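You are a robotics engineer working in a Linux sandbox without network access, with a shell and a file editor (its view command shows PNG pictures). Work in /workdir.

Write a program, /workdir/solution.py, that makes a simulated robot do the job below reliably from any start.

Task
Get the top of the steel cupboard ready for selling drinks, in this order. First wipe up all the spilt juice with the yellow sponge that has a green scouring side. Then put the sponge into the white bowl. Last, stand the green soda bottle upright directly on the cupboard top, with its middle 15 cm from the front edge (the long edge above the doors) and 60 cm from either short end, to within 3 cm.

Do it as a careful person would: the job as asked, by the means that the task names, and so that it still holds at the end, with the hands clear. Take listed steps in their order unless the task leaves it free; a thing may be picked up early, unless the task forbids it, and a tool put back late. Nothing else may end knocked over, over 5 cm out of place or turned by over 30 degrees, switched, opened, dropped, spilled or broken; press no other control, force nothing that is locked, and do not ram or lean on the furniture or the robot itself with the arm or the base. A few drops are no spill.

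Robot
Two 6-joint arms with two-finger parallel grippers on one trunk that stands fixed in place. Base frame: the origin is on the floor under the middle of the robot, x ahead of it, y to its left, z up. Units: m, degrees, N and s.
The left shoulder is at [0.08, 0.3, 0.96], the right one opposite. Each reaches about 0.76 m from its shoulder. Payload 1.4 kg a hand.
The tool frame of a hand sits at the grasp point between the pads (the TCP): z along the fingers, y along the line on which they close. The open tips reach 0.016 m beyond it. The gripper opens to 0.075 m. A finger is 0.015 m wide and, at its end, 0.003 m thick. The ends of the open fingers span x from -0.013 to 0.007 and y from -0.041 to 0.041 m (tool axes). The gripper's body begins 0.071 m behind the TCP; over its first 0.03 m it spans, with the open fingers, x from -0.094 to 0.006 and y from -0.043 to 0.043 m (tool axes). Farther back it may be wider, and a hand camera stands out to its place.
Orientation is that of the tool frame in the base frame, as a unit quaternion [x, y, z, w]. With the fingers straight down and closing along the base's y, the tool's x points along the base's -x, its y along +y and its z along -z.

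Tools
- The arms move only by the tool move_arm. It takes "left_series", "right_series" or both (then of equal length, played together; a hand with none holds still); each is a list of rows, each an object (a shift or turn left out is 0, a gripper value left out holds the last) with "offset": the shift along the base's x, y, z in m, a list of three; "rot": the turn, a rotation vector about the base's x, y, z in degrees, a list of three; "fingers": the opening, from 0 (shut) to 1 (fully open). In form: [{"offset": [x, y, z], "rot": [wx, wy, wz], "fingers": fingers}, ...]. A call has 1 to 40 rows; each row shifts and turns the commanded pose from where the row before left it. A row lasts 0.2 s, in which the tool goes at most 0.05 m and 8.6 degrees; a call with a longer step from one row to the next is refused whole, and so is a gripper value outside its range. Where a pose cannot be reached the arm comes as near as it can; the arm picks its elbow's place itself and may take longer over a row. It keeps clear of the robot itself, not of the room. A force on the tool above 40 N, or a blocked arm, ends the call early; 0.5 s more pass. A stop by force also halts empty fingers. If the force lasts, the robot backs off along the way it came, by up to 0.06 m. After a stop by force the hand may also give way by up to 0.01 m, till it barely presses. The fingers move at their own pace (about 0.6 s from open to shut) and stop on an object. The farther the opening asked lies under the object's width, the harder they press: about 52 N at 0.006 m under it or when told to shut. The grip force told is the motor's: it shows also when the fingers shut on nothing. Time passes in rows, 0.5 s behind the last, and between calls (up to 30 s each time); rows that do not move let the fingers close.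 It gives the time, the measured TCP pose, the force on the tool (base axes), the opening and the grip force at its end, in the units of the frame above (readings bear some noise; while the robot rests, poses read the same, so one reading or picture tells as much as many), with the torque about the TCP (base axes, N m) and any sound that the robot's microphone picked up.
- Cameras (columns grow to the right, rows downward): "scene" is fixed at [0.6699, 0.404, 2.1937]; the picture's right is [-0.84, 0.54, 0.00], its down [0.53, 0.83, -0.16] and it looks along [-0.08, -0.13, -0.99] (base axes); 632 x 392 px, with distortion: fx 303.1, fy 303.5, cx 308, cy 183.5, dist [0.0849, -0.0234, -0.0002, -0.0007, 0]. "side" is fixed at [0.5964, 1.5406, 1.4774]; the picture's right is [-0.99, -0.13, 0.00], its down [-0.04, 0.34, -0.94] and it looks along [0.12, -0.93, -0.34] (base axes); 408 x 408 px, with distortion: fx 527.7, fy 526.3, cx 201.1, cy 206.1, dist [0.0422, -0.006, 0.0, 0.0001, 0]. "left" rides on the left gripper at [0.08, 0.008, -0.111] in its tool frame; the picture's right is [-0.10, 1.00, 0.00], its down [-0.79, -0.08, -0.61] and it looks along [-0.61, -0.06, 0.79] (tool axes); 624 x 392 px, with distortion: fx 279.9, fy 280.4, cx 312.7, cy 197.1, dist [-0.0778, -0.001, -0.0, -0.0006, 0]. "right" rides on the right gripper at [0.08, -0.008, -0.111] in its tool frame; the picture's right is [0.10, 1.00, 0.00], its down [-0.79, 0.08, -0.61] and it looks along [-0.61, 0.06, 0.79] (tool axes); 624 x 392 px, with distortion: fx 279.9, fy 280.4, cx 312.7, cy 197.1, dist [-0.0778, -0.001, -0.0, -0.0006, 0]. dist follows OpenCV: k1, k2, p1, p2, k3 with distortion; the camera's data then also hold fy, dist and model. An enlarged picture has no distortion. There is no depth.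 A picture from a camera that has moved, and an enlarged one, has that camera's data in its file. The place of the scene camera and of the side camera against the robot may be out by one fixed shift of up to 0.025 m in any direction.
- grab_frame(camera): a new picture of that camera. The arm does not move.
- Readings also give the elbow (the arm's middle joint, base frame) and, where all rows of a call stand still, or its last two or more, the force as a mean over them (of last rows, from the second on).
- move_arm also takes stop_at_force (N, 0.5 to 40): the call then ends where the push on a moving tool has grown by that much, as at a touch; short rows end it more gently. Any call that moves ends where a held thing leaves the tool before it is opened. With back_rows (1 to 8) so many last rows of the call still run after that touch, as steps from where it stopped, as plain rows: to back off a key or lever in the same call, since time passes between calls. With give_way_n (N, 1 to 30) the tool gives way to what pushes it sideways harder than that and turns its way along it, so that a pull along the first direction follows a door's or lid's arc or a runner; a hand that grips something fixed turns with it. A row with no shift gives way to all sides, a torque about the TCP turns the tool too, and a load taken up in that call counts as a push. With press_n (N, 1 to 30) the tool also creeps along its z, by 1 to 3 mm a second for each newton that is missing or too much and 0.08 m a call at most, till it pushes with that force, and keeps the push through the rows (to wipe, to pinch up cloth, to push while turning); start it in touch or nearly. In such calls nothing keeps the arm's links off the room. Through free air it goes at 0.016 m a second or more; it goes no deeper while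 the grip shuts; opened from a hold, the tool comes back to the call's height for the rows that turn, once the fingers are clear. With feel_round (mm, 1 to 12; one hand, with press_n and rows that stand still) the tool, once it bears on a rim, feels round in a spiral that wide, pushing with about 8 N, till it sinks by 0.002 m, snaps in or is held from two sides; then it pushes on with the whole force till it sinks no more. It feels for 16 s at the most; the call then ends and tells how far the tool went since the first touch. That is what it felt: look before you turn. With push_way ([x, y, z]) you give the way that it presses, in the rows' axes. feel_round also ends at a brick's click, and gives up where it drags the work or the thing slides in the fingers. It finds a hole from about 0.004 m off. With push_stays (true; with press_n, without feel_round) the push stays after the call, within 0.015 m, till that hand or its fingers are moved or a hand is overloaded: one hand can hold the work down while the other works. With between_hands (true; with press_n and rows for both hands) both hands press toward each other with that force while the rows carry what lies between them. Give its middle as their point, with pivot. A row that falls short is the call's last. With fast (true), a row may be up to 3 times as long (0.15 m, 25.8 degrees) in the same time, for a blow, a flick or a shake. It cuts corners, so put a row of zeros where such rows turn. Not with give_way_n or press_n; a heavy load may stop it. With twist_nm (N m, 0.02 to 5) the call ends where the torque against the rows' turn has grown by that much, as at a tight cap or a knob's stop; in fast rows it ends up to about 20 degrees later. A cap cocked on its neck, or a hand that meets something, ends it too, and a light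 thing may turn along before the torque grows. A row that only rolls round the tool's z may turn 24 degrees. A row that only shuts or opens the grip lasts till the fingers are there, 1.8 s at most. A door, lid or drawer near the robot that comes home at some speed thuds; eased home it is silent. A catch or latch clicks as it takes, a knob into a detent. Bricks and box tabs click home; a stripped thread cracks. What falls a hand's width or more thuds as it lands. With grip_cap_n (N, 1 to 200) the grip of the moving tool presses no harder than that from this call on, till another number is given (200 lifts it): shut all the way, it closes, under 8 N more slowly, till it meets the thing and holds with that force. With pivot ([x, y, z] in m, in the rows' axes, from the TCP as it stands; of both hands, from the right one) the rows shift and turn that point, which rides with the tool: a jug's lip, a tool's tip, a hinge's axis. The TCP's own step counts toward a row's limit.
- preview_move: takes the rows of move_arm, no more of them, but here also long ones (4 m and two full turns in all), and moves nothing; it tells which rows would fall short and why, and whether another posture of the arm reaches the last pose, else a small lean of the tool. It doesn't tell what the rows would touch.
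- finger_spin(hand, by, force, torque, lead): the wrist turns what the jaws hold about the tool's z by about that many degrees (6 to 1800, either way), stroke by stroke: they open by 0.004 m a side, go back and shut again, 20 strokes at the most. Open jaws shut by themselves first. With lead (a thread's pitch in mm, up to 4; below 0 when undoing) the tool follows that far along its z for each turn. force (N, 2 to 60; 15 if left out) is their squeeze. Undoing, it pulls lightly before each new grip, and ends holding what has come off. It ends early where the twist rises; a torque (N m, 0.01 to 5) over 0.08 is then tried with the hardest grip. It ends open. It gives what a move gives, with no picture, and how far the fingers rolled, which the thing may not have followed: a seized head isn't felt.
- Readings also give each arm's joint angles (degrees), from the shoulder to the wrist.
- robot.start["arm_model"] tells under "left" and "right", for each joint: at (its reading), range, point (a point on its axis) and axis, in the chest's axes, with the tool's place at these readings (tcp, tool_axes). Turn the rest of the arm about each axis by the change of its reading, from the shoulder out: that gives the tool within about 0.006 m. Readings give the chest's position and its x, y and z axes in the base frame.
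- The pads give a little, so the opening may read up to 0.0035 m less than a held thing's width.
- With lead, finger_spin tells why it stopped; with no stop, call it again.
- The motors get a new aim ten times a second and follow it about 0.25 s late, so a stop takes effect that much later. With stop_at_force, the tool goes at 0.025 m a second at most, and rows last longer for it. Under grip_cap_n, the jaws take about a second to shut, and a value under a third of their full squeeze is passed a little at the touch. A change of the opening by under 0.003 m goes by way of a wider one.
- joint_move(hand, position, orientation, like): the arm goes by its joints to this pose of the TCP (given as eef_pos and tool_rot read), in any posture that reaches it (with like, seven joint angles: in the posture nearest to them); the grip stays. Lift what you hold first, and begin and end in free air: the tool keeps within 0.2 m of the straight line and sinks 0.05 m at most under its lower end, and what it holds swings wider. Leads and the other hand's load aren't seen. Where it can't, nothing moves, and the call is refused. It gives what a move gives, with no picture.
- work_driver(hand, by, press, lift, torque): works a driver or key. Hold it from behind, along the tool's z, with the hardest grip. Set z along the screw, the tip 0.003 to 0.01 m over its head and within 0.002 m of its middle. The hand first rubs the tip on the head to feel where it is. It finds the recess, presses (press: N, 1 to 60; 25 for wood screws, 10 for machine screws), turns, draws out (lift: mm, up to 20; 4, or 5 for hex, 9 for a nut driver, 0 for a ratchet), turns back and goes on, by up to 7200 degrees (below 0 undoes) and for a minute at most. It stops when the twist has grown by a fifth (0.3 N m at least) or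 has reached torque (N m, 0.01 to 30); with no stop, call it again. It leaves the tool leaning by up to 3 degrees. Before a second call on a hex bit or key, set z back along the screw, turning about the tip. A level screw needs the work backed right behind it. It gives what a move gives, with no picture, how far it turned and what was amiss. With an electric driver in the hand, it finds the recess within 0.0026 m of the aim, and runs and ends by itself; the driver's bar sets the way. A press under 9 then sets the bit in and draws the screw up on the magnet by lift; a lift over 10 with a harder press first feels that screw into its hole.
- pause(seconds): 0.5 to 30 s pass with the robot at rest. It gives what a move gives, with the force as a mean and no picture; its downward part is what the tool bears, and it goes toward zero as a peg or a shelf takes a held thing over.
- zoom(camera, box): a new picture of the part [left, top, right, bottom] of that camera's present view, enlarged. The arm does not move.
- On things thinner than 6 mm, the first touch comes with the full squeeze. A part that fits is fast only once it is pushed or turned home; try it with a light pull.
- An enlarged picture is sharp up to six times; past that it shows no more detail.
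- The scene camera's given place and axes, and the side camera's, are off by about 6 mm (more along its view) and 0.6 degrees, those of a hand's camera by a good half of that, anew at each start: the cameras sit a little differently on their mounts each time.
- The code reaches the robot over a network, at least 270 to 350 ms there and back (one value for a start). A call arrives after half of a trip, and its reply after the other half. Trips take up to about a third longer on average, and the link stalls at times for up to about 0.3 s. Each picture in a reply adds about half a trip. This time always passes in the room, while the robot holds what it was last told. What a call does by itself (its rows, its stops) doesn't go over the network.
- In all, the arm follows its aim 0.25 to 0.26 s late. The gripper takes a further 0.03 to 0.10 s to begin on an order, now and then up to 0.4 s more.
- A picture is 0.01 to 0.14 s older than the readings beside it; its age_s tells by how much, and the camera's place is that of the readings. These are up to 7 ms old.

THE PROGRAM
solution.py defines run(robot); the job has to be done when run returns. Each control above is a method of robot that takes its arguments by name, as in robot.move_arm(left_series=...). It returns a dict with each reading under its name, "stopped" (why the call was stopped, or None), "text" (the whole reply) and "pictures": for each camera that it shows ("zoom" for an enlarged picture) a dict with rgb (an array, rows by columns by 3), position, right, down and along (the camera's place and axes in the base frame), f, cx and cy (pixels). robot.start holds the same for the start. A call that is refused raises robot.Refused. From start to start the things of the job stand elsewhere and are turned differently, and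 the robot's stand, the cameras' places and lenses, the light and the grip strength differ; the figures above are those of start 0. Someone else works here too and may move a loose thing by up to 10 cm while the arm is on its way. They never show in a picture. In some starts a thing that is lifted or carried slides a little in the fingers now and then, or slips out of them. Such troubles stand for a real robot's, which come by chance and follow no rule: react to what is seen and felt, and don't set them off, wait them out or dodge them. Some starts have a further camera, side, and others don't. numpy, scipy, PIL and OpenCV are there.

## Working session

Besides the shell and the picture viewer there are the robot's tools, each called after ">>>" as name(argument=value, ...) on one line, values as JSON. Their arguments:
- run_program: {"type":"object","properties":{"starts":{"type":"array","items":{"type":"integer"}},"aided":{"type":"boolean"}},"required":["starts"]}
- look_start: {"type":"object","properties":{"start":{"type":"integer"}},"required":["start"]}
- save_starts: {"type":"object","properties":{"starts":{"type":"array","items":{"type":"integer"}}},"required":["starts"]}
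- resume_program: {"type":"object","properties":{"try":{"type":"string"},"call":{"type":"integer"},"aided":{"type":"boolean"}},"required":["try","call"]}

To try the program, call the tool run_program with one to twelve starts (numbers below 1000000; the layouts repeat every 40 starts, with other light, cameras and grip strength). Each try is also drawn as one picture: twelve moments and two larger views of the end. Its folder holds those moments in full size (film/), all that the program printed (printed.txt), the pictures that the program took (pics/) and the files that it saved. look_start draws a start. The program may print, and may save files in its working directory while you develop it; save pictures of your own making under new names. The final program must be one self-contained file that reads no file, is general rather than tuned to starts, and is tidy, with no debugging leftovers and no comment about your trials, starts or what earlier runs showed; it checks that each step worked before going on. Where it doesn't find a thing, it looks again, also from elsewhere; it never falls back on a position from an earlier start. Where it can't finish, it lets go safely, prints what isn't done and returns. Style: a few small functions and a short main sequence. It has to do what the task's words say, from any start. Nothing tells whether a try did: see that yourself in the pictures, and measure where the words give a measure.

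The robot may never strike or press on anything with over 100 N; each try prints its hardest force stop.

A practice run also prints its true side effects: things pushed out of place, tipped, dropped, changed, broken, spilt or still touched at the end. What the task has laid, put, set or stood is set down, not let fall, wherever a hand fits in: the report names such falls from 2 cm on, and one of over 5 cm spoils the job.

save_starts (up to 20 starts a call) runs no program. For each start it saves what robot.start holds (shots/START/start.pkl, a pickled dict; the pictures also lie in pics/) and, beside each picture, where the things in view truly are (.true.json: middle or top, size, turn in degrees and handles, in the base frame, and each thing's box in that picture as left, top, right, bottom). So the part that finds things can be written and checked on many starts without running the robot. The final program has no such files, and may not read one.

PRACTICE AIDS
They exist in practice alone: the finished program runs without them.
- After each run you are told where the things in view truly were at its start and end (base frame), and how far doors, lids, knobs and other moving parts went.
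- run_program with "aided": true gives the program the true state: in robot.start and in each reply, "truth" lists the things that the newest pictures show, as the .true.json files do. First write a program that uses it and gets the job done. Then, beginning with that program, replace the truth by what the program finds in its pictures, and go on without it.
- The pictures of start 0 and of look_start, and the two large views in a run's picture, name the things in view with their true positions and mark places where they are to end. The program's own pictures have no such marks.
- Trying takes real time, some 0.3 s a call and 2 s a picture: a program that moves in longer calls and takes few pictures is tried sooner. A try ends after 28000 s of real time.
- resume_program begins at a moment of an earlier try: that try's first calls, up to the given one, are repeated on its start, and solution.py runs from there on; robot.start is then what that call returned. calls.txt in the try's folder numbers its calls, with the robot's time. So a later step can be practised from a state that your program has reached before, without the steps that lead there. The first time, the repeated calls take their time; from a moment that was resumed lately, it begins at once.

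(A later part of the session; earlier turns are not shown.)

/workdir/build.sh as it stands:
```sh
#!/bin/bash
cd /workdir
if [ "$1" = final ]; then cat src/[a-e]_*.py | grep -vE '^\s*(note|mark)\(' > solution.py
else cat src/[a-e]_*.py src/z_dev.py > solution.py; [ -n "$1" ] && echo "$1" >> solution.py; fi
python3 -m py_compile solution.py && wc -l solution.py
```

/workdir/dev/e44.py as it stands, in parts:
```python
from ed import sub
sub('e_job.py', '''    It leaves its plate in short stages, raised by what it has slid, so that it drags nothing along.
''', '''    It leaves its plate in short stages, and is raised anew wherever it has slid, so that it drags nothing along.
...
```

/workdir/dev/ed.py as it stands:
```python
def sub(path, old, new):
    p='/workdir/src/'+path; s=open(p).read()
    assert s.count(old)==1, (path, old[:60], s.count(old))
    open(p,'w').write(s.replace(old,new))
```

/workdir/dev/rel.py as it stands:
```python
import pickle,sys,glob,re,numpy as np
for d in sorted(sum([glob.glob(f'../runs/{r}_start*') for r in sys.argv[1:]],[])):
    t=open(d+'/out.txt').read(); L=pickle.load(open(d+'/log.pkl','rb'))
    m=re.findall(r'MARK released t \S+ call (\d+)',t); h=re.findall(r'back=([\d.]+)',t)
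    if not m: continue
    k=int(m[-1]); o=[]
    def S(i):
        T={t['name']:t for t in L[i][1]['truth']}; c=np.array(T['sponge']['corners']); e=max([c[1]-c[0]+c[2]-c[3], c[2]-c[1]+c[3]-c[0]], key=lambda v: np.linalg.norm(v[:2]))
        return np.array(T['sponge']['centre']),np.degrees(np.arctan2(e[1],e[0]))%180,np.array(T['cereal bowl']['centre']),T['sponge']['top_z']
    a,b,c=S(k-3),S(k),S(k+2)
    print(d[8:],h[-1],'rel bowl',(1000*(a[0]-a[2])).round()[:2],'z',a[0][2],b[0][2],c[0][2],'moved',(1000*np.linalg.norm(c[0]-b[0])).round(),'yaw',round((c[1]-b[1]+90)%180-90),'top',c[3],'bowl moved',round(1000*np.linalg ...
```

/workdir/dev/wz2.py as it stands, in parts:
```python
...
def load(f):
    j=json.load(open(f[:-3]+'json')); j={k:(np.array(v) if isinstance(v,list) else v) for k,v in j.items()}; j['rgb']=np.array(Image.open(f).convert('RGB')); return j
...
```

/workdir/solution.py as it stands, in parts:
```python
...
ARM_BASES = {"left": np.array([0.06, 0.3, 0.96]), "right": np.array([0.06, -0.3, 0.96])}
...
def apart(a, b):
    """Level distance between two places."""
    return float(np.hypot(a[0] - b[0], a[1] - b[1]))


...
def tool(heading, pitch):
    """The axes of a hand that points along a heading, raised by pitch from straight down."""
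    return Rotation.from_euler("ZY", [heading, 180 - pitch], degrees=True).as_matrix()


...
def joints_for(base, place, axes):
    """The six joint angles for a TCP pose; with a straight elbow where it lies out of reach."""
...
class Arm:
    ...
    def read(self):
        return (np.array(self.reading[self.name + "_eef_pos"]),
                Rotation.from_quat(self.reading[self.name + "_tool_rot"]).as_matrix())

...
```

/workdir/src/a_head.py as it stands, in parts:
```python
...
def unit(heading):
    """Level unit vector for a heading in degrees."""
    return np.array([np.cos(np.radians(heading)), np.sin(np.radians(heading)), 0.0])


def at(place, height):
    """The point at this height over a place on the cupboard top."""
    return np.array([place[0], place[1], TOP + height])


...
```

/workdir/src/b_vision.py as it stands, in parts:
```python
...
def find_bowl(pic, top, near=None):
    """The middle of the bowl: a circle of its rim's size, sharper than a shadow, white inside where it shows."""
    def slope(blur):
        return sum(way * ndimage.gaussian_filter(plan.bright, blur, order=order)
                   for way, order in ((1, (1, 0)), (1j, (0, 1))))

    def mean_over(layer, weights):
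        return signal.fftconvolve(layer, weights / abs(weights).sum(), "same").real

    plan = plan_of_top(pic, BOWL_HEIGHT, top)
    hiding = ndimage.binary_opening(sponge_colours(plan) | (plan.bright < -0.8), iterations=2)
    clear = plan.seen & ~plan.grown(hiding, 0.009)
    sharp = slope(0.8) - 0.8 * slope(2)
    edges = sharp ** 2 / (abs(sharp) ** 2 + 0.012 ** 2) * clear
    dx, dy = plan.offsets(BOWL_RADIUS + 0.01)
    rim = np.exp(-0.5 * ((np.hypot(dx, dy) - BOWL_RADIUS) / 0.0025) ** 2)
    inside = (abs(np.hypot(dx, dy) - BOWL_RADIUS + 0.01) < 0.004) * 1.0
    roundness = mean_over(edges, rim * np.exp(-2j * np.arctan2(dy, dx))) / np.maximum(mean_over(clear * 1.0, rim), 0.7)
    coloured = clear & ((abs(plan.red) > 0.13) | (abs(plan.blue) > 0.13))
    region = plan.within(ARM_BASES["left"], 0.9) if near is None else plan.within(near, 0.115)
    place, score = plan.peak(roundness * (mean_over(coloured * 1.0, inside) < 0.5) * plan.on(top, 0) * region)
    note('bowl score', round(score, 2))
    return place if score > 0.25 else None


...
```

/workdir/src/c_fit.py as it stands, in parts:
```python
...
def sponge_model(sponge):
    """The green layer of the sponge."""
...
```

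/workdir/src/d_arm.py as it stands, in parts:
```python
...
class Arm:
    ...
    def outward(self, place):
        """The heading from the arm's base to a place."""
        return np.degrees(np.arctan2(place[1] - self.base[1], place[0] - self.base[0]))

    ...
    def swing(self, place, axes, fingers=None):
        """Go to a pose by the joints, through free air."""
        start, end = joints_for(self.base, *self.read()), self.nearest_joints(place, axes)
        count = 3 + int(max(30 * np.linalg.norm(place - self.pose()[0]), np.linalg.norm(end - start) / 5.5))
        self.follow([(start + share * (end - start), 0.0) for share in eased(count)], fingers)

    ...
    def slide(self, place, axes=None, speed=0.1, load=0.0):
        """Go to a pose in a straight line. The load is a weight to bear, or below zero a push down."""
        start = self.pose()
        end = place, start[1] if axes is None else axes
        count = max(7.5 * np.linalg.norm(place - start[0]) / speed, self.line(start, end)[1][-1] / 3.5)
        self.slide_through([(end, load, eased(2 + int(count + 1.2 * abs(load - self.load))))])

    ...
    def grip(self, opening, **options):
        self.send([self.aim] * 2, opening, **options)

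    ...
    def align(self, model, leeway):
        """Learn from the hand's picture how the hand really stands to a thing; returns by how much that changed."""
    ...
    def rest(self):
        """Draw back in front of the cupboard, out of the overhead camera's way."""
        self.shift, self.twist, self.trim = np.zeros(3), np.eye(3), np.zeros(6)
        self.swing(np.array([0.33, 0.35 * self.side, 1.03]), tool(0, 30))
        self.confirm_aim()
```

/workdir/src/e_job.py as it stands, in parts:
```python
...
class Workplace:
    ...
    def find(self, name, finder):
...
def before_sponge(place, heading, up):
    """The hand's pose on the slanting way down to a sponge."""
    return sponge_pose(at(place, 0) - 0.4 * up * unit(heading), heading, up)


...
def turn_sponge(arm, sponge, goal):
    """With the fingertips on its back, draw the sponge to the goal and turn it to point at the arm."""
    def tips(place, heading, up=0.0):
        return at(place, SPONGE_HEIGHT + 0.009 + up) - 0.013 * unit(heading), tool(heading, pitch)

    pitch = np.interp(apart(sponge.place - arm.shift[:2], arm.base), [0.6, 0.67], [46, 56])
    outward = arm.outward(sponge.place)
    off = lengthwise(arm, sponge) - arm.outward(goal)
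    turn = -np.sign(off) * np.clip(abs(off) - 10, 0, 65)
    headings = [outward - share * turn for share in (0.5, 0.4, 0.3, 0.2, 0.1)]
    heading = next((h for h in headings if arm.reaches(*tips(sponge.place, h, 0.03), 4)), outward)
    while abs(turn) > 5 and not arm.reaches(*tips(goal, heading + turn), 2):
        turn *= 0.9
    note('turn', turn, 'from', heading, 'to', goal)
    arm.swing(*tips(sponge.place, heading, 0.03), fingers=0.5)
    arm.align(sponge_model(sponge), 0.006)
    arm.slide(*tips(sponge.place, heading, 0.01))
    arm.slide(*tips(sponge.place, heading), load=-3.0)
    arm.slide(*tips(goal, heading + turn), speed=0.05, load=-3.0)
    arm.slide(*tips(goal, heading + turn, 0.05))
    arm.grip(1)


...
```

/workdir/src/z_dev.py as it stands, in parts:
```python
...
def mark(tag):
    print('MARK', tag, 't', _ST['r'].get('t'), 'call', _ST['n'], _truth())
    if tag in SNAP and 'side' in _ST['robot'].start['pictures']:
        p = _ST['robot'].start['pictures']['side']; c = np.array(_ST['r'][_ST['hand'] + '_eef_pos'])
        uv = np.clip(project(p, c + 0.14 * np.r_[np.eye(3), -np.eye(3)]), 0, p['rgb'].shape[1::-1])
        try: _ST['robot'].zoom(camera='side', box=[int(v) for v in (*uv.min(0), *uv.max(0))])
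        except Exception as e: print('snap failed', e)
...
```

>>> run_program(starts=[3001,3002,3004,3005,3006,3008,3009,3010], aided=true)

```text
start 3001: the program ran to its end; ended at 268 s after 133 calls; force stops 0; side effects: none; picture: runs/050_start3001/film.png
truly, at the start (base frame, m): sponge middle [0.55, 0.343, 0.916]; cereal bowl middle [0.828, 0.263, 0.934], turned 2.0 degrees; soda bottle middle [0.62, -0.1, 1.02], turned 0.0 degrees; steel cupboard top top [0.792, 0.15, 0.9], turned -90.0 degrees; plastic plate middle [0.62, -0.1, 0.906], turned 0.0 degrees; lid middle [0.62, -0.1, 1.132], turned 0.0 degrees; urn tap lever middle [0.753, -0.23, 1.073], turned to 0.0 degrees (shut 0.0, open 60.0); dish cloth middle [0.701, 0.569, 0.901]; urn heat dial middle [0.8, -0.17, 0.951], turned to 180.0 degrees (shut 180.0, open 0.0); right steel cupboard sliding door middle [0.564, -0.116, 0.528], slid to 0.0 (shut 0.0, open 0.44)
truly, at the end (base frame, m): sponge middle [0.813, 0.264, 0.943]; cereal bowl middle [0.824, 0.264, 0.934], turned 5.0 degrees; soda bottle middle [0.64, 0.152, 1.016], turned 26.0 degrees; steel cupboard top top [0.792, 0.15, 0.9], turned -90.0 degrees; lid middle [0.64, 0.152, 1.128], turned 26.0 degrees; plastic plate middle [0.62, -0.1, 0.906], turned 0.0 degrees; urn tap lever middle [0.753, -0.23, 1.073], turned to 0.0 degrees (shut 0.0, open 60.0)
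truly, parts that move: urn tap lever turns from 0 (shut) to 60 (open) degrees: 0 at the start, 0 to 0 on the way, 0 at the end; urn heat dial turns from 180 (shut) to 0 (open) degrees: 180 at the start, 180 to 180 on the way, 180 at the end; right steel cupboard sliding door slides from 0 (shut) to 440 (open) mm: 0 at the start, 0 to 0 on the way, 0 at the end; lunch box clip turns from 0 (shut) to 95 (open) degrees: 0 at the start, 0 to 0 on the way, 0 at the end; left steel cupboard sliding door slides from 0 (shut) to 440 (open) mm: 0 at the start, 0 to 0 on the way, 0 at the end; lunch box lid turns from 0 (shut) to 105 (open) degrees: -0 at the start, -0 to -0 on the way, -0 at the end
Trying again: the thing is not where it was
Trying again: the bottle has been moved
The job is done.

start 3002: the program ran to its end; ended at 208 s after 102 calls; force stops 0; side effects: none; picture: runs/050_start3002/film.png
truly, at the start (base frame, m): sponge middle [0.581, 0.319, 0.916]; cereal bowl middle [0.757, 0.272, 0.934], turned -98.0 degrees; soda bottle middle [0.57, -0.1, 1.02], turned 0.0 degrees; steel cupboard top top [0.742, 0.15, 0.9], turned -90.0 degrees; plastic plate middle [0.57, -0.1, 0.906], turned 0.0 degrees; lid middle [0.57, -0.1, 1.132], turned 0.0 degrees; urn tap lever middle [0.703, -0.23, 1.073], turned to 0.0 degrees (shut 0.0, open 60.0); dish cloth middle [0.651, 0.569, 0.901]; urn heat dial middle [0.75, -0.17, 0.951], turned to 180.0 degrees (shut 180.0, open 0.0); left steel cupboard sliding door middle [0.492, 0.416, 0.528], slid to 0.0 (shut 0.0, open 0.44); right steel cupboard sliding door middle [0.514, -0.116, 0.528], slid to 0.0 (shut 0.0, open 0.44)
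truly, at the end (base frame, m): sponge middle [0.754, 0.272, 0.94]; cereal bowl middle [0.754, 0.272, 0.934], turned -92.0 degrees; soda bottle middle [0.594, 0.146, 1.016], turned 20.0 degrees; steel cupboard top top [0.742, 0.15, 0.9], turned -90.0 degrees; lid middle [0.594, 0.146, 1.128], turned 20.0 degrees; plastic plate middle [0.57, -0.1, 0.906], turned 0.0 degrees; urn tap lever middle [0.703, -0.23, 1.073], turned to 0.0 degrees (shut 0.0, open 60.0); dish cloth middle [0.651, 0.569, 0.901]
truly, parts that move: urn tap lever turns from 0 (shut) to 60 (open) degrees: 0 at the start, 0 to 0 on the way, 0 at the end; urn heat dial turns from 180 (shut) to 0 (open) degrees: 180 at the start, 180 to 180 on the way, 180 at the end; left steel cupboard sliding door slides from 0 (shut) to 440 (open) mm: 0 at the start, 0 to 0 on the way, 0 at the end; right steel cupboard sliding door slides from 0 (shut) to 440 (open) mm: 0 at the start, 0 to 0 on the way, 0 at the end; lunch box clip turns from 0 (shut) to 95 (open) degrees: 0 at the start, 0 to 0 on the way, 0 at the end; lunch box lid turns from 0 (shut) to 105 (open) degrees: -0 at the start, -0 to -0 on the way, -0 at the end
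Trying again: the sponge has been moved
Trying again: the bottle has been moved
The job is done.

start 3004: the program ran to its end; ended at 209 s after 98 calls; force stops 0; side effects: none; picture: runs/050_start3004/film.png
truly, at the start (base frame, m): sponge middle [0.548, 0.26, 0.916]; cereal bowl middle [0.755, 0.201, 0.934], turned 89.0 degrees; soda bottle middle [0.57, -0.15, 1.02], turned 0.0 degrees; steel cupboard top top [0.742, 0.1, 0.9], turned -90.0 degrees; plastic plate middle [0.57, -0.15, 0.906], turned 0.0 degrees; dish cloth middle [0.651, 0.519, 0.901]; lid middle [0.57, -0.15, 1.132], turned 0.0 degrees; urn tap lever middle [0.703, -0.28, 1.073], turned to 0.0 degrees (shut 0.0, open 60.0); urn heat dial middle [0.75, -0.22, 0.951], turned to 180.0 degrees (shut 180.0, open 0.0); left steel cupboard sliding door middle [0.492, 0.366, 0.528], slid to 0.0 (shut 0.0, open 0.44); right steel cupboard sliding door middle [0.514, -0.166, 0.528], slid to 0.0 (shut 0.0, open 0.44)
truly, at the end (base frame, m): sponge middle [0.754, 0.202, 0.941]; cereal bowl middle [0.754, 0.201, 0.934], turned 90.0 degrees; soda bottle middle [0.595, 0.104, 1.016], turned 21.0 degrees; steel cupboard top top [0.742, 0.1, 0.9], turned -90.0 degrees; plastic plate middle [0.57, -0.15, 0.906], turned 0.0 degrees; lid middle [0.595, 0.104, 1.128], turned 21.0 degrees; urn tap lever middle [0.703, -0.28, 1.073], turned to 0.0 degrees (shut 0.0, open 60.0); dish cloth middle [0.651, 0.519, 0.901]; urn heat dial middle [0.75, -0.22, 0.951], turned to 180.0 degrees (shut 180.0, open 0.0)
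truly, parts that move: urn tap lever turns from 0 (shut) to 60 (open) degrees: 0 at the start, 0 to 0 on the way, 0 at the end; urn heat dial turns from 180 (shut) to 0 (open) degrees: 180 at the start, 180 to 180 on the way, 180 at the end; left steel cupboard sliding door slides from 0 (shut) to 440 (open) mm: 0 at the start, 0 to 0 on the way, 0 at the end; right steel cupboard sliding door slides from 0 (shut) to 440 (open) mm: 0 at the start, 0 to 0 on the way, 0 at the end; lunch box clip turns from 0 (shut) to 95 (open) degrees: 0 at the start, 0 to 0 on the way, 0 at the end; lunch box lid turns from 0 (shut) to 105 (open) degrees: -0 at the start, -0 to -0 on the way, -0 at the end
Trying again: the sponge has been moved
Trying again: the thing is not where it was
The job is done.

start 3005: the program ran to its end; ended at 205 s after 101 calls; force stops 0; side effects: none; picture: runs/050_start3005/film.png
truly, at the start (base frame, m): sponge middle [0.522, 0.316, 0.916]; cereal bowl middle [0.752, 0.089, 0.934], turned 1.0 degrees; soda bottle middle [0.57, -0.15, 1.02], turned 0.0 degrees; steel cupboard top top [0.742, 0.1, 0.9], turned -90.0 degrees; plastic plate middle [0.57, -0.15, 0.906], turned 0.0 degrees; lid middle [0.57, -0.15, 1.132], turned 0.0 degrees; urn tap lever middle [0.703, -0.28, 1.073], turned to 0.0 degrees (shut 0.0, open 60.0); dish cloth middle [0.651, 0.519, 0.901]; urn heat dial middle [0.75, -0.22, 0.951], turned to 180.0 degrees (shut 180.0, open 0.0); right steel cupboard sliding door middle [0.514, -0.166, 0.528], slid to 0.0 (shut 0.0, open 0.44)
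truly, at the end (base frame, m): sponge middle [0.748, 0.09, 0.941]; cereal bowl middle [0.75, 0.089, 0.934], turned 3.0 degrees; soda bottle middle [0.593, 0.096, 1.016], turned 21.0 degrees; steel cupboard top top [0.742, 0.1, 0.9], turned -90.0 degrees; plastic plate middle [0.57, -0.15, 0.906], turned 0.0 degrees; lid middle [0.593, 0.096, 1.128], turned 21.0 degrees; urn tap lever middle [0.703, -0.28, 1.073], turned to 0.0 degrees (shut 0.0, open 60.0); dish cloth middle [0.651, 0.519, 0.901]
truly, parts that move: urn tap lever turns from 0 (shut) to 60 (open) degrees: 0 at the start, 0 to 0 on the way, 0 at the end; urn heat dial turns from 180 (shut) to 0 (open) degrees: 180 at the start, 180 to 180 on the way, 180 at the end; right steel cupboard sliding door slides from 0 (shut) to 440 (open) mm: 0 at the start, 0 to 0 on the way, 0 at the end; lunch box clip turns from 0 (shut) to 95 (open) degrees: 0 at the start, 0 to 0 on the way, 0 at the end; left steel cupboard sliding door slides from 0 (shut) to 440 (open) mm: 0 at the start, 0 to 0 on the way, 0 at the end; lunch box lid turns from 0 (shut) to 105 (open) degrees: -0 at the start, -0 to -0 on the way, -0 at the end
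Trying again: the thing is not where it was
Trying again: the bottle has been moved
The job is done.

start 3006: the program ran to its end; ended at 226 s after 107 calls; force stops 0; side effects: none; picture: runs/050_start3006/film.png
truly, at the start (base frame, m): sponge middle [0.542, 0.212, 0.916]; cereal bowl middle [0.766, 0.222, 0.934], turned 179.0 degrees; soda bottle middle [0.57, -0.15, 1.02], turned 0.0 degrees; steel cupboard top top [0.742, 0.1, 0.9], turned -90.0 degrees; plastic plate middle [0.57, -0.15, 0.906], turned 0.0 degrees; dish cloth middle [0.651, 0.519, 0.901]; lid middle [0.57, -0.15, 1.132], turned 0.0 degrees; urn tap lever middle [0.703, -0.28, 1.073], turned to 0.0 degrees (shut 0.0, open 60.0); urn heat dial middle [0.75, -0.22, 0.951], turned to 180.0 degrees (shut 180.0, open 0.0); left steel cupboard sliding door middle [0.492, 0.366, 0.528], slid to 0.0 (shut 0.0, open 0.44); right steel cupboard sliding door middle [0.514, -0.166, 0.528], slid to 0.0 (shut 0.0, open 0.44)
truly, at the end (base frame, m): sponge middle [0.758, 0.221, 0.942]; cereal bowl middle [0.765, 0.222, 0.934], turned -179.0 degrees; soda bottle middle [0.594, 0.101, 1.016], turned 20.0 degrees; steel cupboard top top [0.742, 0.1, 0.9], turned -90.0 degrees; plastic plate middle [0.57, -0.15, 0.906], turned 0.0 degrees; lid middle [0.594, 0.101, 1.128], turned 20.0 degrees; urn tap lever middle [0.703, -0.28, 1.073], turned to 0.0 degrees (shut 0.0, open 60.0); dish cloth middle [0.651, 0.519, 0.901]
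truly, parts that move: urn tap lever turns from 0 (shut) to 60 (open) degrees: 0 at the start, 0 to 0 on the way, 0 at the end; urn heat dial turns from 180 (shut) to 0 (open) degrees: 180 at the start, 180 to 180 on the way, 180 at the end; left steel cupboard sliding door slides from 0 (shut) to 440 (open) mm: 0 at the start, 0 to 0 on the way, 0 at the end; right steel cupboard sliding door slides from 0 (shut) to 440 (open) mm: 0 at the start, 0 to 0 on the way, 0 at the end; lunch box clip turns from 0 (shut) to 95 (open) degrees: 0 at the start, 0 to 0 on the way, 0 at the end; lunch box lid turns from 0 (shut) to 105 (open) degrees: -0 at the start, -0 to -0 on the way, -0 at the end
Trying again: the thing is not where it was
Trying again: the bottle has been moved
The job is done.

start 3008: the program ran to its end; ended at 223 s after 111 calls; force stops 0; side effects: none; picture: runs/050_start3008/film.png
truly, at the start (base frame, m): sponge middle [0.603, 0.264, 0.916]; cereal bowl middle [0.809, 0.237, 0.934], turned 52.0 degrees; soda bottle middle [0.62, -0.15, 1.02], turned 0.0 degrees; steel cupboard top top [0.792, 0.1, 0.9], turned -90.0 degrees; plastic plate middle [0.62, -0.15, 0.906], turned 0.0 degrees; lid middle [0.62, -0.15, 1.132], turned 0.0 degrees; dish cloth middle [0.701, 0.519, 0.901]; left steel cupboard sliding door middle [0.542, 0.366, 0.528], slid to 0.0 (shut 0.0, open 0.44); urn tap lever middle [0.753, -0.28, 1.073], turned to 0.0 degrees (shut 0.0, open 60.0); urn heat dial middle [0.8, -0.22, 0.951], turned to 180.0 degrees (shut 180.0, open 0.0); right steel cupboard sliding door middle [0.564, -0.166, 0.528], slid to 0.0 (shut 0.0, open 0.44)
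truly, at the end (base frame, m): sponge middle [0.803, 0.234, 0.941]; cereal bowl middle [0.805, 0.236, 0.934], turned 57.0 degrees; soda bottle middle [0.64, 0.096, 1.016], turned 26.0 degrees; steel cupboard top top [0.792, 0.1, 0.9], turned -90.0 degrees; plastic plate middle [0.62, -0.15, 0.906], turned 0.0 degrees; lid middle [0.64, 0.096, 1.128], turned 26.0 degrees; dish cloth middle [0.701, 0.519, 0.901]; urn tap lever middle [0.753, -0.28, 1.073], turned to 0.0 degrees (shut 0.0, open 60.0)
truly, parts that move: left steel cupboard sliding door slides from 0 (shut) to 440 (open) mm: 0 at the start, 0 to 0 on the way, 0 at the end; urn tap lever turns from 0 (shut) to 60 (open) degrees: 0 at the start, 0 to 0 on the way, 0 at the end; urn heat dial turns from 180 (shut) to 0 (open) degrees: 180 at the start, 180 to 180 on the way, 180 at the end; right steel cupboard sliding door slides from 0 (shut) to 440 (open) mm: 0 at the start, 0 to 0 on the way, 0 at the end; lunch box clip turns from 0 (shut) to 95 (open) degrees: 0 at the start, 0 to 0 on the way, 0 at the end; lunch box lid turns from 0 (shut) to 105 (open) degrees: -0 at the start, -0 to -0 on the way, -0 at the end; spray bottle trigger turns from 0 (shut) to 20 (open) degrees: -0 at the start, -0 to -0 on the way, -0 at the end
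Trying again: the sponge has been moved
Trying again: the thing is not where it was
The job is done.

start 3009: the program ran to its end; ended at 268 s after 124 calls; force stops 0; side effects: none; picture: runs/050_start3009/film.png
truly, at the start (base frame, m): sponge middle [0.561, 0.354, 0.916]; cereal bowl middle [0.791, 0.111, 0.934], turned -96.0 degrees; soda bottle middle [0.57, -0.1, 1.02], turned 0.0 degrees; steel cupboard top top [0.742, 0.15, 0.9], turned -90.0 degrees; plastic plate middle [0.57, -0.1, 0.906], turned 0.0 degrees; lid middle [0.57, -0.1, 1.132], turned 0.0 degrees; urn tap lever middle [0.703, -0.23, 1.073], turned to 0.0 degrees (shut 0.0, open 60.0); dish cloth middle [0.651, 0.569, 0.901]; urn heat dial middle [0.75, -0.17, 0.951], turned to 180.0 degrees (shut 180.0, open 0.0); right steel cupboard sliding door middle [0.514, -0.116, 0.528], slid to 0.0 (shut 0.0, open 0.44); left steel cupboard sliding door middle [0.492, 0.416, 0.528], slid to 0.0 (shut 0.0, open 0.44)
truly, at the end (base frame, m): sponge middle [0.789, 0.115, 0.941]; cereal bowl middle [0.791, 0.111, 0.934], turned -96.0 degrees; soda bottle middle [0.593, 0.154, 1.016], turned 28.0 degrees; steel cupboard top top [0.742, 0.15, 0.9], turned -90.0 degrees; lid middle [0.593, 0.154, 1.128], turned 28.0 degrees; plastic plate middle [0.57, -0.1, 0.906], turned 0.0 degrees; urn tap lever middle [0.703, -0.23, 1.073], turned to 0.0 degrees (shut 0.0, open 60.0); dish cloth middle [0.651, 0.569, 0.901]
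truly, parts that move: urn tap lever turns from 0 (shut) to 60 (open) degrees: 0 at the start, 0 to 0 on the way, 0 at the end; urn heat dial turns from 180 (shut) to 0 (open) degrees: 180 at the start, 180 to 180 on the way, 180 at the end; right steel cupboard sliding door slides from 0 (shut) to 440 (open) mm: 0 at the start, 0 to 0 on the way, 0 at the end; left steel cupboard sliding door slides from 0 (shut) to 440 (open) mm: 0 at the start, 0 to 0 on the way, 0 at the end; lunch box clip turns from 0 (shut) to 95 (open) degrees: 0 at the start, 0 to 0 on the way, 0 at the end; lunch box lid turns from 0 (shut) to 105 (open) degrees: -0 at the start, -0 to -0 on the way, -0 at the end
Trying again: the bottle has been moved
The job is done.

start 3010: the program ran to its end; ended at 206 s after 95 calls; force stops 0; side effects: none; picture: runs/050_start3010/film.png
truly, at the start (base frame, m): sponge middle [0.646, 0.325, 0.916]; cereal bowl middle [0.783, 0.046, 0.934], turned 97.0 degrees; soda bottle middle [0.57, -0.15, 1.02], turned 0.0 degrees; steel cupboard top top [0.742, 0.1, 0.9], turned -90.0 degrees; plastic plate middle [0.57, -0.15, 0.906], turned 0.0 degrees; dish cloth middle [0.651, 0.519, 0.901]; lid middle [0.57, -0.15, 1.132], turned 0.0 degrees; urn tap lever middle [0.703, -0.28, 1.073], turned to 0.0 degrees (shut 0.0, open 60.0); urn heat dial middle [0.75, -0.22, 0.951], turned to 180.0 degrees (shut 180.0, open 0.0); left steel cupboard sliding door middle [0.492, 0.366, 0.528], slid to 0.0 (shut 0.0, open 0.44); right steel cupboard sliding door middle [0.514, -0.166, 0.528], slid to 0.0 (shut 0.0, open 0.44)
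truly, at the end (base frame, m): sponge middle [0.768, 0.051, 0.945]; cereal bowl middle [0.783, 0.046, 0.934], turned 97.0 degrees; soda bottle middle [0.591, 0.102, 1.016], turned 21.0 degrees; steel cupboard top top [0.742, 0.1, 0.9], turned -90.0 degrees; plastic plate middle [0.57, -0.15, 0.906], turned 0.0 degrees; lid middle [0.591, 0.102, 1.128], turned 21.0 degrees; urn tap lever middle [0.703, -0.28, 1.073], turned to 0.0 degrees (shut 0.0, open 60.0); dish cloth middle [0.651, 0.519, 0.901]
truly, parts that move: urn tap lever turns from 0 (shut) to 60 (open) degrees: 0 at the start, 0 to 0 on the way, 0 at the end; urn heat dial turns from 180 (shut) to 0 (open) degrees: 180 at the start, 180 to 180 on the way, 180 at the end; left steel cupboard sliding door slides from 0 (shut) to 440 (open) mm: 0 at the start, 0 to 0 on the way, 0 at the end; right steel cupboard sliding door slides from 0 (shut) to 440 (open) mm: 0 at the start, 0 to 0 on the way, 0 at the end; lunch box clip turns from 0 (shut) to 95 (open) degrees: 0 at the start, 0 to 0 on the way, 0 at the end; lunch box lid turns from 0 (shut) to 105 (open) degrees: -0 at the start, -0 to -0 on the way, -0 at the end; spray bottle trigger turns from 0 (shut) to 20 (open) degrees: -0 at the start, -0 to -0 on the way, -0 at the end
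Trying again: the thing is not where it was
Trying again: the thing is not where it was
The job is done.
```

```bash
cd /workdir/dev; python3 sum.py 050; for d in ../runs/050*; do echo ${d##*start} $(grep -hE '^(STALE|beside|still|bowl \[|bowl None|bowl score|hold)' $d/out.txt | sed 's/Hold(pitch=84, //; s/, height=0.021)//; s/bowl score /s/'| tr '\n' ';'); done; python3 rel.py 050
```

```text
050:3001 [the thing is not where] TURN p50 W0 h24 p47 (17,57) (11,43) B274 [the bottle has been mo] B253 s0 s0 s0 s0 s0 t1 B80 t1 B3
050:3002 [the sponge has been mo] p48 W0 h24 p48 (3,61) (0,40) B260 [the bottle has been mo] B249 s0 s0 s0 s0 s0 B3
050:3004 [the sponge has been mo] p45 W0 h24 p51 (2,58) (1,41) B163 [the thing is not where] B255 s0 s0 s0 s0 s0 t1 B4
050:3005 [the thing is not where] p47 W0 h24 p52 (3,58) (2,41) B226 [the bottle has been mo] B249 s0 s0 s0 s0 s0 t2 B4
050:3006 [the thing is not where] p39 W0 h34 p38 p44 (7,57) (7,42) B269 [the bottle has been mo] B253 s0 s0 s0 s0 s0 t1 B2
050:3008 [the sponge has been mo] p48 W0 h24 p47 (3,59) (2,41) B270 [the thing is not where] B251 s0 s0 s0 s0 s0 t1 B82 t1 B5
050:3009 TURN p47 W0 h39 p43 (5,48) (4,41) B281 [the bottle has been mo] B257 s0 s0 s0 s0 s0 B83 t1 B3
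050:3010 [the thing is not where] p41 W0 h24 p50 (15,63) (15,45) B167 [the thing is not where] B253 s0 s0 s0 s0 s0 B5
3001 STALE sponge [23. 47.];s0.43;s0.43;beside 0;s0.42;beside 0;s0.42;s0.39;s0.43;STALE bowl [-46. 29.];s0.43;hold back=0.024;s0.4;bowl [0.8225 0.276 ];s0.4;bowl [0.8225 0.274 ];s0.48;STALE bottle [ 27. -22.];still [-27. 22.];still [0. 0.];still [0. 0.];
3002 STALE sponge [-17. 24.];s0.42;beside 80;s0.42;beside 0;s0.4;s0.4;s0.42;STALE bowl [-22. -18.];s0.42;hold back=0.024;s0.41;bowl [0.744 0.264];s0.38;bowl [0.742 0.264];s0.38;STALE bottle [ 40. -11.];still [-40. 11.];still [0. 0.];
3004 STALE sponge [ 42. -28.];s0.47;beside 423;s0.46;beside 0;s0.47;s0.42;s0.48;STALE bowl [ 7. -40.];s0.48;hold back=0.024;s0.41;bowl [0.76 0.2 ];s0.36;bowl [0.752 0.2 ];s0.4;STALE bottle [32. 89.];still [0. 0.];
3005 STALE sponge [-10. 44.];s0.44;s0.44;beside 0;s0.43;s0.4;s0.44;STALE bowl [-69. 41.];s0.43;hold back=0.024;s0.41;bowl [0.7449 0.075 ];s0.34;bowl [0.7369 0.077 ];s0.41;STALE bottle [ 8. 22.];still [ -8. -24.];still [ 0. -2.];
3006 STALE sponge [-11. 37.];s0.79;s0.79;beside 0;s0.77;s0.78;s0.78;STALE bowl [53. 0.];s0.78;hold back=0.034;s0.7;bowl [0.77 0.231];s0.48;bowl [0.772 0.233];s0.79;STALE bottle [-15. -15.];still [15. 15.];still [0. 0.];
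3008 STALE sponge [-22. -6.];s0.7;beside 149;s0.71;beside 0;s0.69;s0.69;s0.7;STALE bowl [-8. 39.];s0.7;hold back=0.024;s0.69;bowl [0.7988 0.241 ];s0.5;bowl [0.7988 0.241 ];s0.66;STALE bottle [ 64. -17.];still [0. 0.];still [0. 0.];
3009 STALE sponge [ 2. -32.];s0.66;beside 5;s0.66;beside 0;s0.65;s0.63;s0.66;STALE bowl [38. 15.];s0.66;hold back=0.039;s0.6;bowl [0.8021 0.121 ];s0.42;bowl [0.8021 0.121 ];s0.68;STALE bottle [-15. -23.];still [15. 23.];still [0. 0.];still [0. 0.];
3010 STALE sponge [55. 65.];s0.47;s0.47;beside 0;s0.45;s0.46;s0.47;STALE bowl [-62. 27.];s0.46;hold back=0.024;s0.45;bowl [0.7763 0.054 ];s0.37;bowl [0.7783 0.05 ];s0.48;STALE bottle [27. 85.];still [0. 0.];
050_start3001 0.024 rel bowl [-17.   2.] z 0.957 0.943 0.943 moved 0.0 yaw 0 top 0.975 bowl moved 2
050_start3002 0.024 rel bowl [3. 0.] z 0.961 0.94 0.94 moved 0.0 yaw -1 top 0.956 bowl moved 3
050_start3004 0.024 rel bowl [2. 1.] z 0.958 0.941 0.941 moved 0.0 yaw 0 top 0.959 bowl moved 1
050_start3005 0.024 rel bowl [-3.  1.] z 0.958 0.941 0.941 moved 2.0 yaw -3 top 0.96 bowl moved 2
050_start3006 0.034 rel bowl [-7. -1.] z 0.957 0.942 0.942 moved 0.0 yaw 0 top 0.966 bowl moved 1
050_start3008 0.024 rel bowl [-2. -3.] z 0.959 0.941 0.941 moved 1.0 yaw -1 top 0.96 bowl moved 4
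050_start3009 0.039 rel bowl [0. 5.] z 0.948 0.941 0.941 moved 0.0 yaw 0 top 0.962 bowl moved 0
050_start3010 0.024 rel bowl [-14.   7.] z 0.963 0.945 0.945 moved 0.0 yaw 0 top 0.982 bowl moved 0
```

```bash
cd /workdir; ./build.sh >/dev/null; cd dev; python3 - <<'E'
import pickle,numpy as np
src=open('/workdir/solution.py').read(); S={}; exec(src,S); globals().update(S)
D={d[0]:d for d in pickle.load(open('scenes.pkl','rb'))}
R=[]
for k in range(40):
    T=D['s%d'%k][2]; b=np.array(T['cereal bowl']['centre'][:2]); s=np.array(T['sponge']['centre'][:2]); t=np.array(T['steel cupboard top']['top'][:2])
    R.append((round(apart(b,ARM_BASES['left']),3),round(apart(b,ARM_BASES['right']),3),k,(b-t).round(3).tolist(),t.tolist(),round(apart(s,ARM_BASES['left']),3),(s-t).round(3).tolist()))
for r in sorted(R)[::-1][:12]: print(r)
print(sorted(r[0] for r in R)); print(sorted(r[5] for r in R))
B=np.array([r[3] for r in R]); Sp=np.array([r[6] for r in R]); print(B.min(0),B.max(0),Sp.min(0),Sp.max(0))
for d in np.arange(.74,.80,.004):
    j=joints_for(ARM_BASES['left'],np.array([.06+d,.3,.966]),tool(0,72)); print(round(d,3),j[2].round(1),end='; ')
for d in np.arange(.70,.76,.004):
    j=joints_for(ARM_BASES['left'],np.array([.06+d,.3,.966]),tool(0,72)); print(round(d,3),j[2].round(1),end='; ')
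E
```

```text
(0.779, 0.743, 23, [0.016, -0.045], [0.742, 0.0], 0.525, [-0.191, 0.113])
(0.773, 0.761, 22, [0.024, -0.065], [0.742, 0.05], 0.49, [-0.194, 0.211])
(0.772, 0.911, 31, [0.033, 0.095], [0.792, 0.1], 0.602, [-0.13, 0.181])
(0.77, 0.879, 24, [0.023, 0.1], [0.792, 0.05], 0.521, [-0.22, 0.155])
(0.769, 0.952, 1, [0.036, 0.113], [0.792, 0.15], 0.492, [-0.242, 0.193])
(0.766, 0.802, 10, [0.041, -0.054], [0.742, 0.1], 0.587, [-0.096, 0.225])
(0.764, 0.814, 17, [0.045, -0.034], [0.742, 0.1], 0.452, [-0.236, 0.126])
(0.759, 0.907, 29, [0.021, 0.056], [0.792, 0.15], 0.566, [-0.167, 0.113])
(0.755, 0.931, 25, [0.021, 0.097], [0.792, 0.15], 0.478, [-0.254, 0.153])
(0.755, 0.839, 9, [0.049, -0.039], [0.742, 0.15], 0.504, [-0.181, 0.204])
(0.755, 0.827, 35, [0.045, -0.005], [0.742, 0.1], 0.461, [-0.222, 0.164])
(0.753, 0.777, 34, [0.021, -0.02], [0.742, 0.05], 0.438, [-0.254, 0.159])
[0.67, 0.679, 0.686, 0.698, 0.698, 0.702, 0.702, 0.706, 0.709, 0.71, 0.711, 0.712, 0.712, 0.716, 0.718, 0.719, 0.721, 0.723, 0.727, 0.729, 0.732, 0.735, 0.736, 0.736, 0.737, 0.746, 0.75, 0.752, 0.753, 0.755, 0.755, 0.755, 0.759, 0.764, 0.766, 0.769, 0.77, 0.772, 0.773, 0.779]
[0.432, 0.438, 0.447, 0.452, 0.453, 0.461, 0.462, 0.467, 0.475, 0.477, 0.478, 0.489, 0.49, 0.49, 0.49, 0.49, 0.492, 0.495, 0.504, 0.506, 0.507, 0.508, 0.521, 0.521, 0.525, 0.533, 0.544, 0.552, 0.554, 0.556, 0.56, 0.565, 0.566, 0.581, 0.584, 0.587, 0.602, 0.628, 0.653, 0.664]
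[-0.017 -0.065] [0.049 0.155] [-0.254  0.085] [-0.02   0.225]
0.74 13.8; 0.744 13.8; 0.748 13.8; 0.752 13.8; 0.756 13.8; 0.76 13.8; 0.764 13.8; 0.768 13.8; 0.772 13.8; 0.776 13.8; 0.78 13.8; 0.784 13.8; 0.788 13.8; 0.792 13.8; 0.796 13.8; 0.8 13.8; 0.7 56.5; 0.704 54.0; 0.708 51.5; 0.712 48.7; 0.716 45.7; 0.72 42.4; 0.724 38.7; 0.728 34.3; 0.732 28.7; 0.736 18.9; 0.74 13.8; 0.744 13.8; 0.748 13.8; 0.752 13.8; 0.756 13.8; 0.76 13.8; 
```

```bash
cd /workdir/dev; python3 - <<'E'
import pickle,numpy as np
src=open('/workdir/solution.py').read(); S={}; exec(src,S); globals().update(S)
for z in(0.94,0.97,0.995):
  print(z,[(p,round(max(d for d in np.arange(.5,.8,.001) if joints_for(ARM_BASES['left'],np.array([.06+d,.3,z]),tool(0,p))[2]>28),3)) for p in(46,51,56,60,62,66)])
D={d[0]:d for d in pickle.load(open('scenes.pkl','rb'))}
R=[]
for k in range(40):
    T=D['s%d'%k][2]; b=np.array(T['cereal bowl']['centre'][:2]); s=np.array(T['sponge']['centre'][:2]); t=np.array(T['steel cupboard top']['top'][:2])
    R.append((round(apart(s,ARM_BASES['left']),3),k,(s-t).round(3).tolist(),(b-t).round(3).tolist(),t.tolist(),round(apart(s,b),3)))
for r in sorted(R)[::-1][:8]: print(r)
print(sorted(r[2][0] for r in R)); print(sorted(r[5] for r in R)[:5])
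E
```

```text
0.94 [(46, np.float64(0.642)), (51, np.float64(0.663)), (56, np.float64(0.684)), (60, np.float64(0.699)), (62, np.float64(0.706)), (66, np.float64(0.72))]
0.97 [(46, np.float64(0.63)), (51, np.float64(0.652)), (56, np.float64(0.673)), (60, np.float64(0.689)), (62, np.float64(0.697)), (66, np.float64(0.712))]
0.995 [(46, np.float64(0.618)), (51, np.float64(0.641)), (56, np.float64(0.663)), (60, np.float64(0.68)), (62, np.float64(0.688)), (66, np.float64(0.703))]
(0.664, 15, [-0.02, 0.197], [0.044, 0.031], [0.742, 0.15], 0.178)
(0.653, 19, [-0.029, 0.198], [0.017, -0.006], [0.742, 0.1], 0.209)
(0.628, 11, [-0.054, 0.198], [0.008, -0.058], [0.742, 0.1], 0.263)
(0.602, 31, [-0.13, 0.181], [0.033, 0.095], [0.792, 0.1], 0.184)
(0.587, 10, [-0.096, 0.225], [0.041, -0.054], [0.742, 0.1], 0.311)
(0.584, 37, [-0.098, 0.178], [0.048, 0.111], [0.742, 0.1], 0.161)
(0.581, 13, [-0.101, 0.186], [0.026, -0.002], [0.742, 0.1], 0.227)
(0.566, 29, [-0.167, 0.113], [0.021, 0.056], [0.792, 0.15], 0.196)
[-0.254, -0.254, -0.25, -0.246, -0.242, -0.241, -0.237, -0.236, -0.236, -0.223, -0.222, -0.22, -0.22, -0.205, -0.2, -0.196, -0.195, -0.194, -0.194, -0.194, -0.191, -0.189, -0.181, -0.18, -0.175, -0.167, -0.161, -0.153, -0.142, -0.132, -0.131, -0.13, -0.127, -0.122, -0.101, -0.098, -0.096, -0.054, -0.029, -0.02]
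[0.146, 0.161, 0.161, 0.166, 0.174]
```

```bash
cd /workdir/dev; python3 - <<'E'
from ed import sub
sub('e_job.py','[0.6, 0.67], [46, 56])','[0.6, 0.67, 0.7], [46, 56, 60])')
E
cat > push.py <<'E'
_wipe0=wipe_up
def wipe_up(work):
    arm=work.left; s=work.find('sponge',find_sponge); h=arm.outward(s.place)
    arm.swing(*before_sponge(s.place,h,0.07),fingers=1); arm.align(sponge_model(s),0.015); arm.grip(0.5)
    for d,z,v in((apart(s.place,arm.base)-0.085,0.07,0.1),(apart(s.place,arm.base)-0.085,0.024,0.05),(0.672,0.024,0.04),(0.62,0.05,0.05)):
        arm.slide(at(arm.base+d*unit(h),z),tool(h,53),speed=v)
    arm.rest(); mark('pushed'); _wipe0(work)
E
cd ..; ./build.sh "$(cat dev/push.py)"
```

```text
1132 solution.py
```

>>> run_program(starts=[3015,3019,3011], aided=true)

```text
start 3015: the program ran to its end; ended at 97 s after 43 calls; force stops 0; side effects: sponge was laid on the spill, not wiped over it; picture: runs/051_start3015/film.png
truly, at the start (base frame, m): sponge middle [0.722, 0.347, 0.916]; cereal bowl middle [0.786, 0.181, 0.934], turned 86.0 degrees; soda bottle middle [0.57, -0.1, 1.02], turned 0.0 degrees; steel cupboard top top [0.742, 0.15, 0.9], turned -90.0 degrees; plastic plate middle [0.57, -0.1, 0.906], turned 0.0 degrees; lid middle [0.57, -0.1, 1.132], turned 0.0 degrees; urn tap lever middle [0.703, -0.23, 1.073], turned to 0.0 degrees (shut 0.0, open 60.0); dish cloth middle [0.651, 0.569, 0.901]; urn heat dial middle [0.75, -0.17, 0.951], turned to 180.0 degrees (shut 180.0, open 0.0); left steel cupboard sliding door middle [0.492, 0.416, 0.528], slid to 0.0 (shut 0.0, open 0.44); right steel cupboard sliding door middle [0.514, -0.116, 0.528], slid to 0.0 (shut 0.0, open 0.44)
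truly, at the end (base frame, m): sponge middle [0.759, 0.36, 0.948]; cereal bowl middle [0.786, 0.181, 0.934], turned 86.0 degrees; soda bottle middle [0.57, -0.1, 1.02], turned 0.0 degrees; steel cupboard top top [0.742, 0.15, 0.9], turned -90.0 degrees; lid middle [0.57, -0.1, 1.132], turned 0.0 degrees; plastic plate middle [0.57, -0.1, 0.906], turned 0.0 degrees; urn tap lever middle [0.703, -0.23, 1.073], turned to 0.0 degrees (shut 0.0, open 60.0); dish cloth middle [0.651, 0.569, 0.901]
truly, parts that move: urn tap lever turns from 0 (shut) to 60 (open) degrees: 0 at the start, 0 to 0 on the way, 0 at the end; urn heat dial turns from 180 (shut) to 0 (open) degrees: 180 at the start, 180 to 180 on the way, 180 at the end; left steel cupboard sliding door slides from 0 (shut) to 440 (open) mm: 0 at the start, 0 to 0 on the way, 0 at the end; right steel cupboard sliding door slides from 0 (shut) to 440 (open) mm: 0 at the start, 0 to 0 on the way, 0 at the end; lunch box clip turns from 0 (shut) to 95 (open) degrees: 0 at the start, 0 to 0 on the way, 0 at the end; lunch box lid turns from 0 (shut) to 105 (open) degrees: -0 at the start, -0 to -0 on the way, -0 at the end; spray bottle trigger turns from 0 (shut) to 20 (open) degrees: -0 at the start, -0 to -0 on the way, -0 at the end
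Not done: wiping up the juice; putting the sponge into the bowl; standing the bottle at its place (I cannot find the sponge).

start 3019: the program ran to its end; ended at 103 s after 43 calls; force stops 0; side effects: sponge was laid on the spill, not wiped over it; picture: runs/051_start3019/film.png
truly, at the start (base frame, m): sponge middle [0.713, 0.298, 0.916]; cereal bowl middle [0.759, 0.094, 0.934], turned -86.0 degrees; soda bottle middle [0.57, -0.15, 1.02], turned 0.0 degrees; steel cupboard top top [0.742, 0.1, 0.9], turned -90.0 degrees; plastic plate middle [0.57, -0.15, 0.906], turned 0.0 degrees; dish cloth middle [0.651, 0.519, 0.901]; lid middle [0.57, -0.15, 1.132], turned 0.0 degrees; urn tap lever middle [0.703, -0.28, 1.073], turned to 0.0 degrees (shut 0.0, open 60.0); urn heat dial middle [0.75, -0.22, 0.951], turned to 180.0 degrees (shut 180.0, open 0.0); left steel cupboard sliding door middle [0.492, 0.366, 0.528], slid to 0.0 (shut 0.0, open 0.44); right steel cupboard sliding door middle [0.514, -0.166, 0.528], slid to 0.0 (shut 0.0, open 0.44)
truly, at the end (base frame, m): sponge middle [0.721, 0.304, 0.933]; cereal bowl middle [0.759, 0.094, 0.934], turned -86.0 degrees; soda bottle middle [0.57, -0.15, 1.02], turned 0.0 degrees; steel cupboard top top [0.742, 0.1, 0.9], turned -90.0 degrees; lid middle [0.57, -0.15, 1.132], turned 0.0 degrees; plastic plate middle [0.57, -0.15, 0.906], turned 0.0 degrees; urn tap lever middle [0.703, -0.28, 1.073], turned to 0.0 degrees (shut 0.0, open 60.0); dish cloth middle [0.647, 0.531, 0.901]; urn heat dial middle [0.75, -0.22, 0.951], turned to 180.0 degrees (shut 180.0, open 0.0)
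truly, parts that move: urn tap lever turns from 0 (shut) to 60 (open) degrees: 0 at the start, 0 to 0 on the way, 0 at the end; urn heat dial turns from 180 (shut) to 0 (open) degrees: 180 at the start, 180 to 180 on the way, 180 at the end; left steel cupboard sliding door slides from 0 (shut) to 440 (open) mm: 0 at the start, 0 to 0 on the way, 0 at the end; right steel cupboard sliding door slides from 0 (shut) to 440 (open) mm: 0 at the start, 0 to 0 on the way, 0 at the end; lunch box clip turns from 0 (shut) to 95 (open) degrees: 0 at the start, 0 to 0 on the way, 0 at the end; lunch box lid turns from 0 (shut) to 105 (open) degrees: -0 at the start, -0 to -0 on the way, -0 at the end; spray bottle trigger turns from 0 (shut) to 20 (open) degrees: -0 at the start, -0 to -0 on the way, -0 at the end
Not done: wiping up the juice; putting the sponge into the bowl; standing the bottle at its place (I cannot find the sponge).

start 3011: the program ran to its end; ended at 103 s after 43 calls; force stops 0; side effects: sponge was laid on the spill, not wiped over it; picture: runs/051_start3011/film.png
truly, at the start (base frame, m): sponge middle [0.688, 0.298, 0.916]; cereal bowl middle [0.75, 0.042, 0.934], turned -78.0 degrees; soda bottle middle [0.57, -0.15, 1.02], turned 0.0 degrees; steel cupboard top top [0.742, 0.1, 0.9], turned -90.0 degrees; plastic plate middle [0.57, -0.15, 0.906], turned 0.0 degrees; dish cloth middle [0.651, 0.519, 0.901]; lid middle [0.57, -0.15, 1.132], turned 0.0 degrees; urn tap lever middle [0.703, -0.28, 1.073], turned to 0.0 degrees (shut 0.0, open 60.0); urn heat dial middle [0.75, -0.22, 0.951], turned to 180.0 degrees (shut 180.0, open 0.0); left steel cupboard sliding door middle [0.492, 0.366, 0.528], slid to 0.0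 (shut 0.0, open 0.44); right steel cupboard sliding door middle [0.514, -0.166, 0.528], slid to 0.0 (shut 0.0, open 0.44)
truly, at the end (base frame, m): sponge middle [0.749, 0.303, 0.933]; cereal bowl middle [0.75, 0.042, 0.934], turned -78.0 degrees; soda bottle middle [0.57, -0.15, 1.02], turned 0.0 degrees; steel cupboard top top [0.742, 0.1, 0.9], turned -90.0 degrees; lid middle [0.57, -0.15, 1.132], turned 0.0 degrees; plastic plate middle [0.57, -0.15, 0.906], turned 0.0 degrees; urn tap lever middle [0.703, -0.28, 1.073], turned to 0.0 degrees (shut 0.0, open 60.0); dish cloth middle [0.647, 0.529, 0.901]; urn heat dial middle [0.75, -0.22, 0.951], turned to 180.0 degrees (shut 180.0, open 0.0)
truly, parts that move: urn tap lever turns from 0 (shut) to 60 (open) degrees: 0 at the start, 0 to 0 on the way, 0 at the end; urn heat dial turns from 180 (shut) to 0 (open) degrees: 180 at the start, 180 to 180 on the way, 180 at the end; left steel cupboard sliding door slides from 0 (shut) to 440 (open) mm: 0 at the start, 0 to 0 on the way, 0 at the end; right steel cupboard sliding door slides from 0 (shut) to 440 (open) mm: 0 at the start, 0 to 0 on the way, 0 at the end; lunch box clip turns from 0 (shut) to 95 (open) degrees: 0 at the start, 0 to 0 on the way, 0 at the end; lunch box lid turns from 0 (shut) to 105 (open) degrees: -0 at the start, -0 to -0 on the way, -0 at the end; spray bottle trigger turns from 0 (shut) to 20 (open) degrees: -0 at the start, -0 to -0 on the way, -0 at the end
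Not done: wiping up the juice; putting the sponge into the bowl; standing the bottle at its place (I cannot find the sponge).
```

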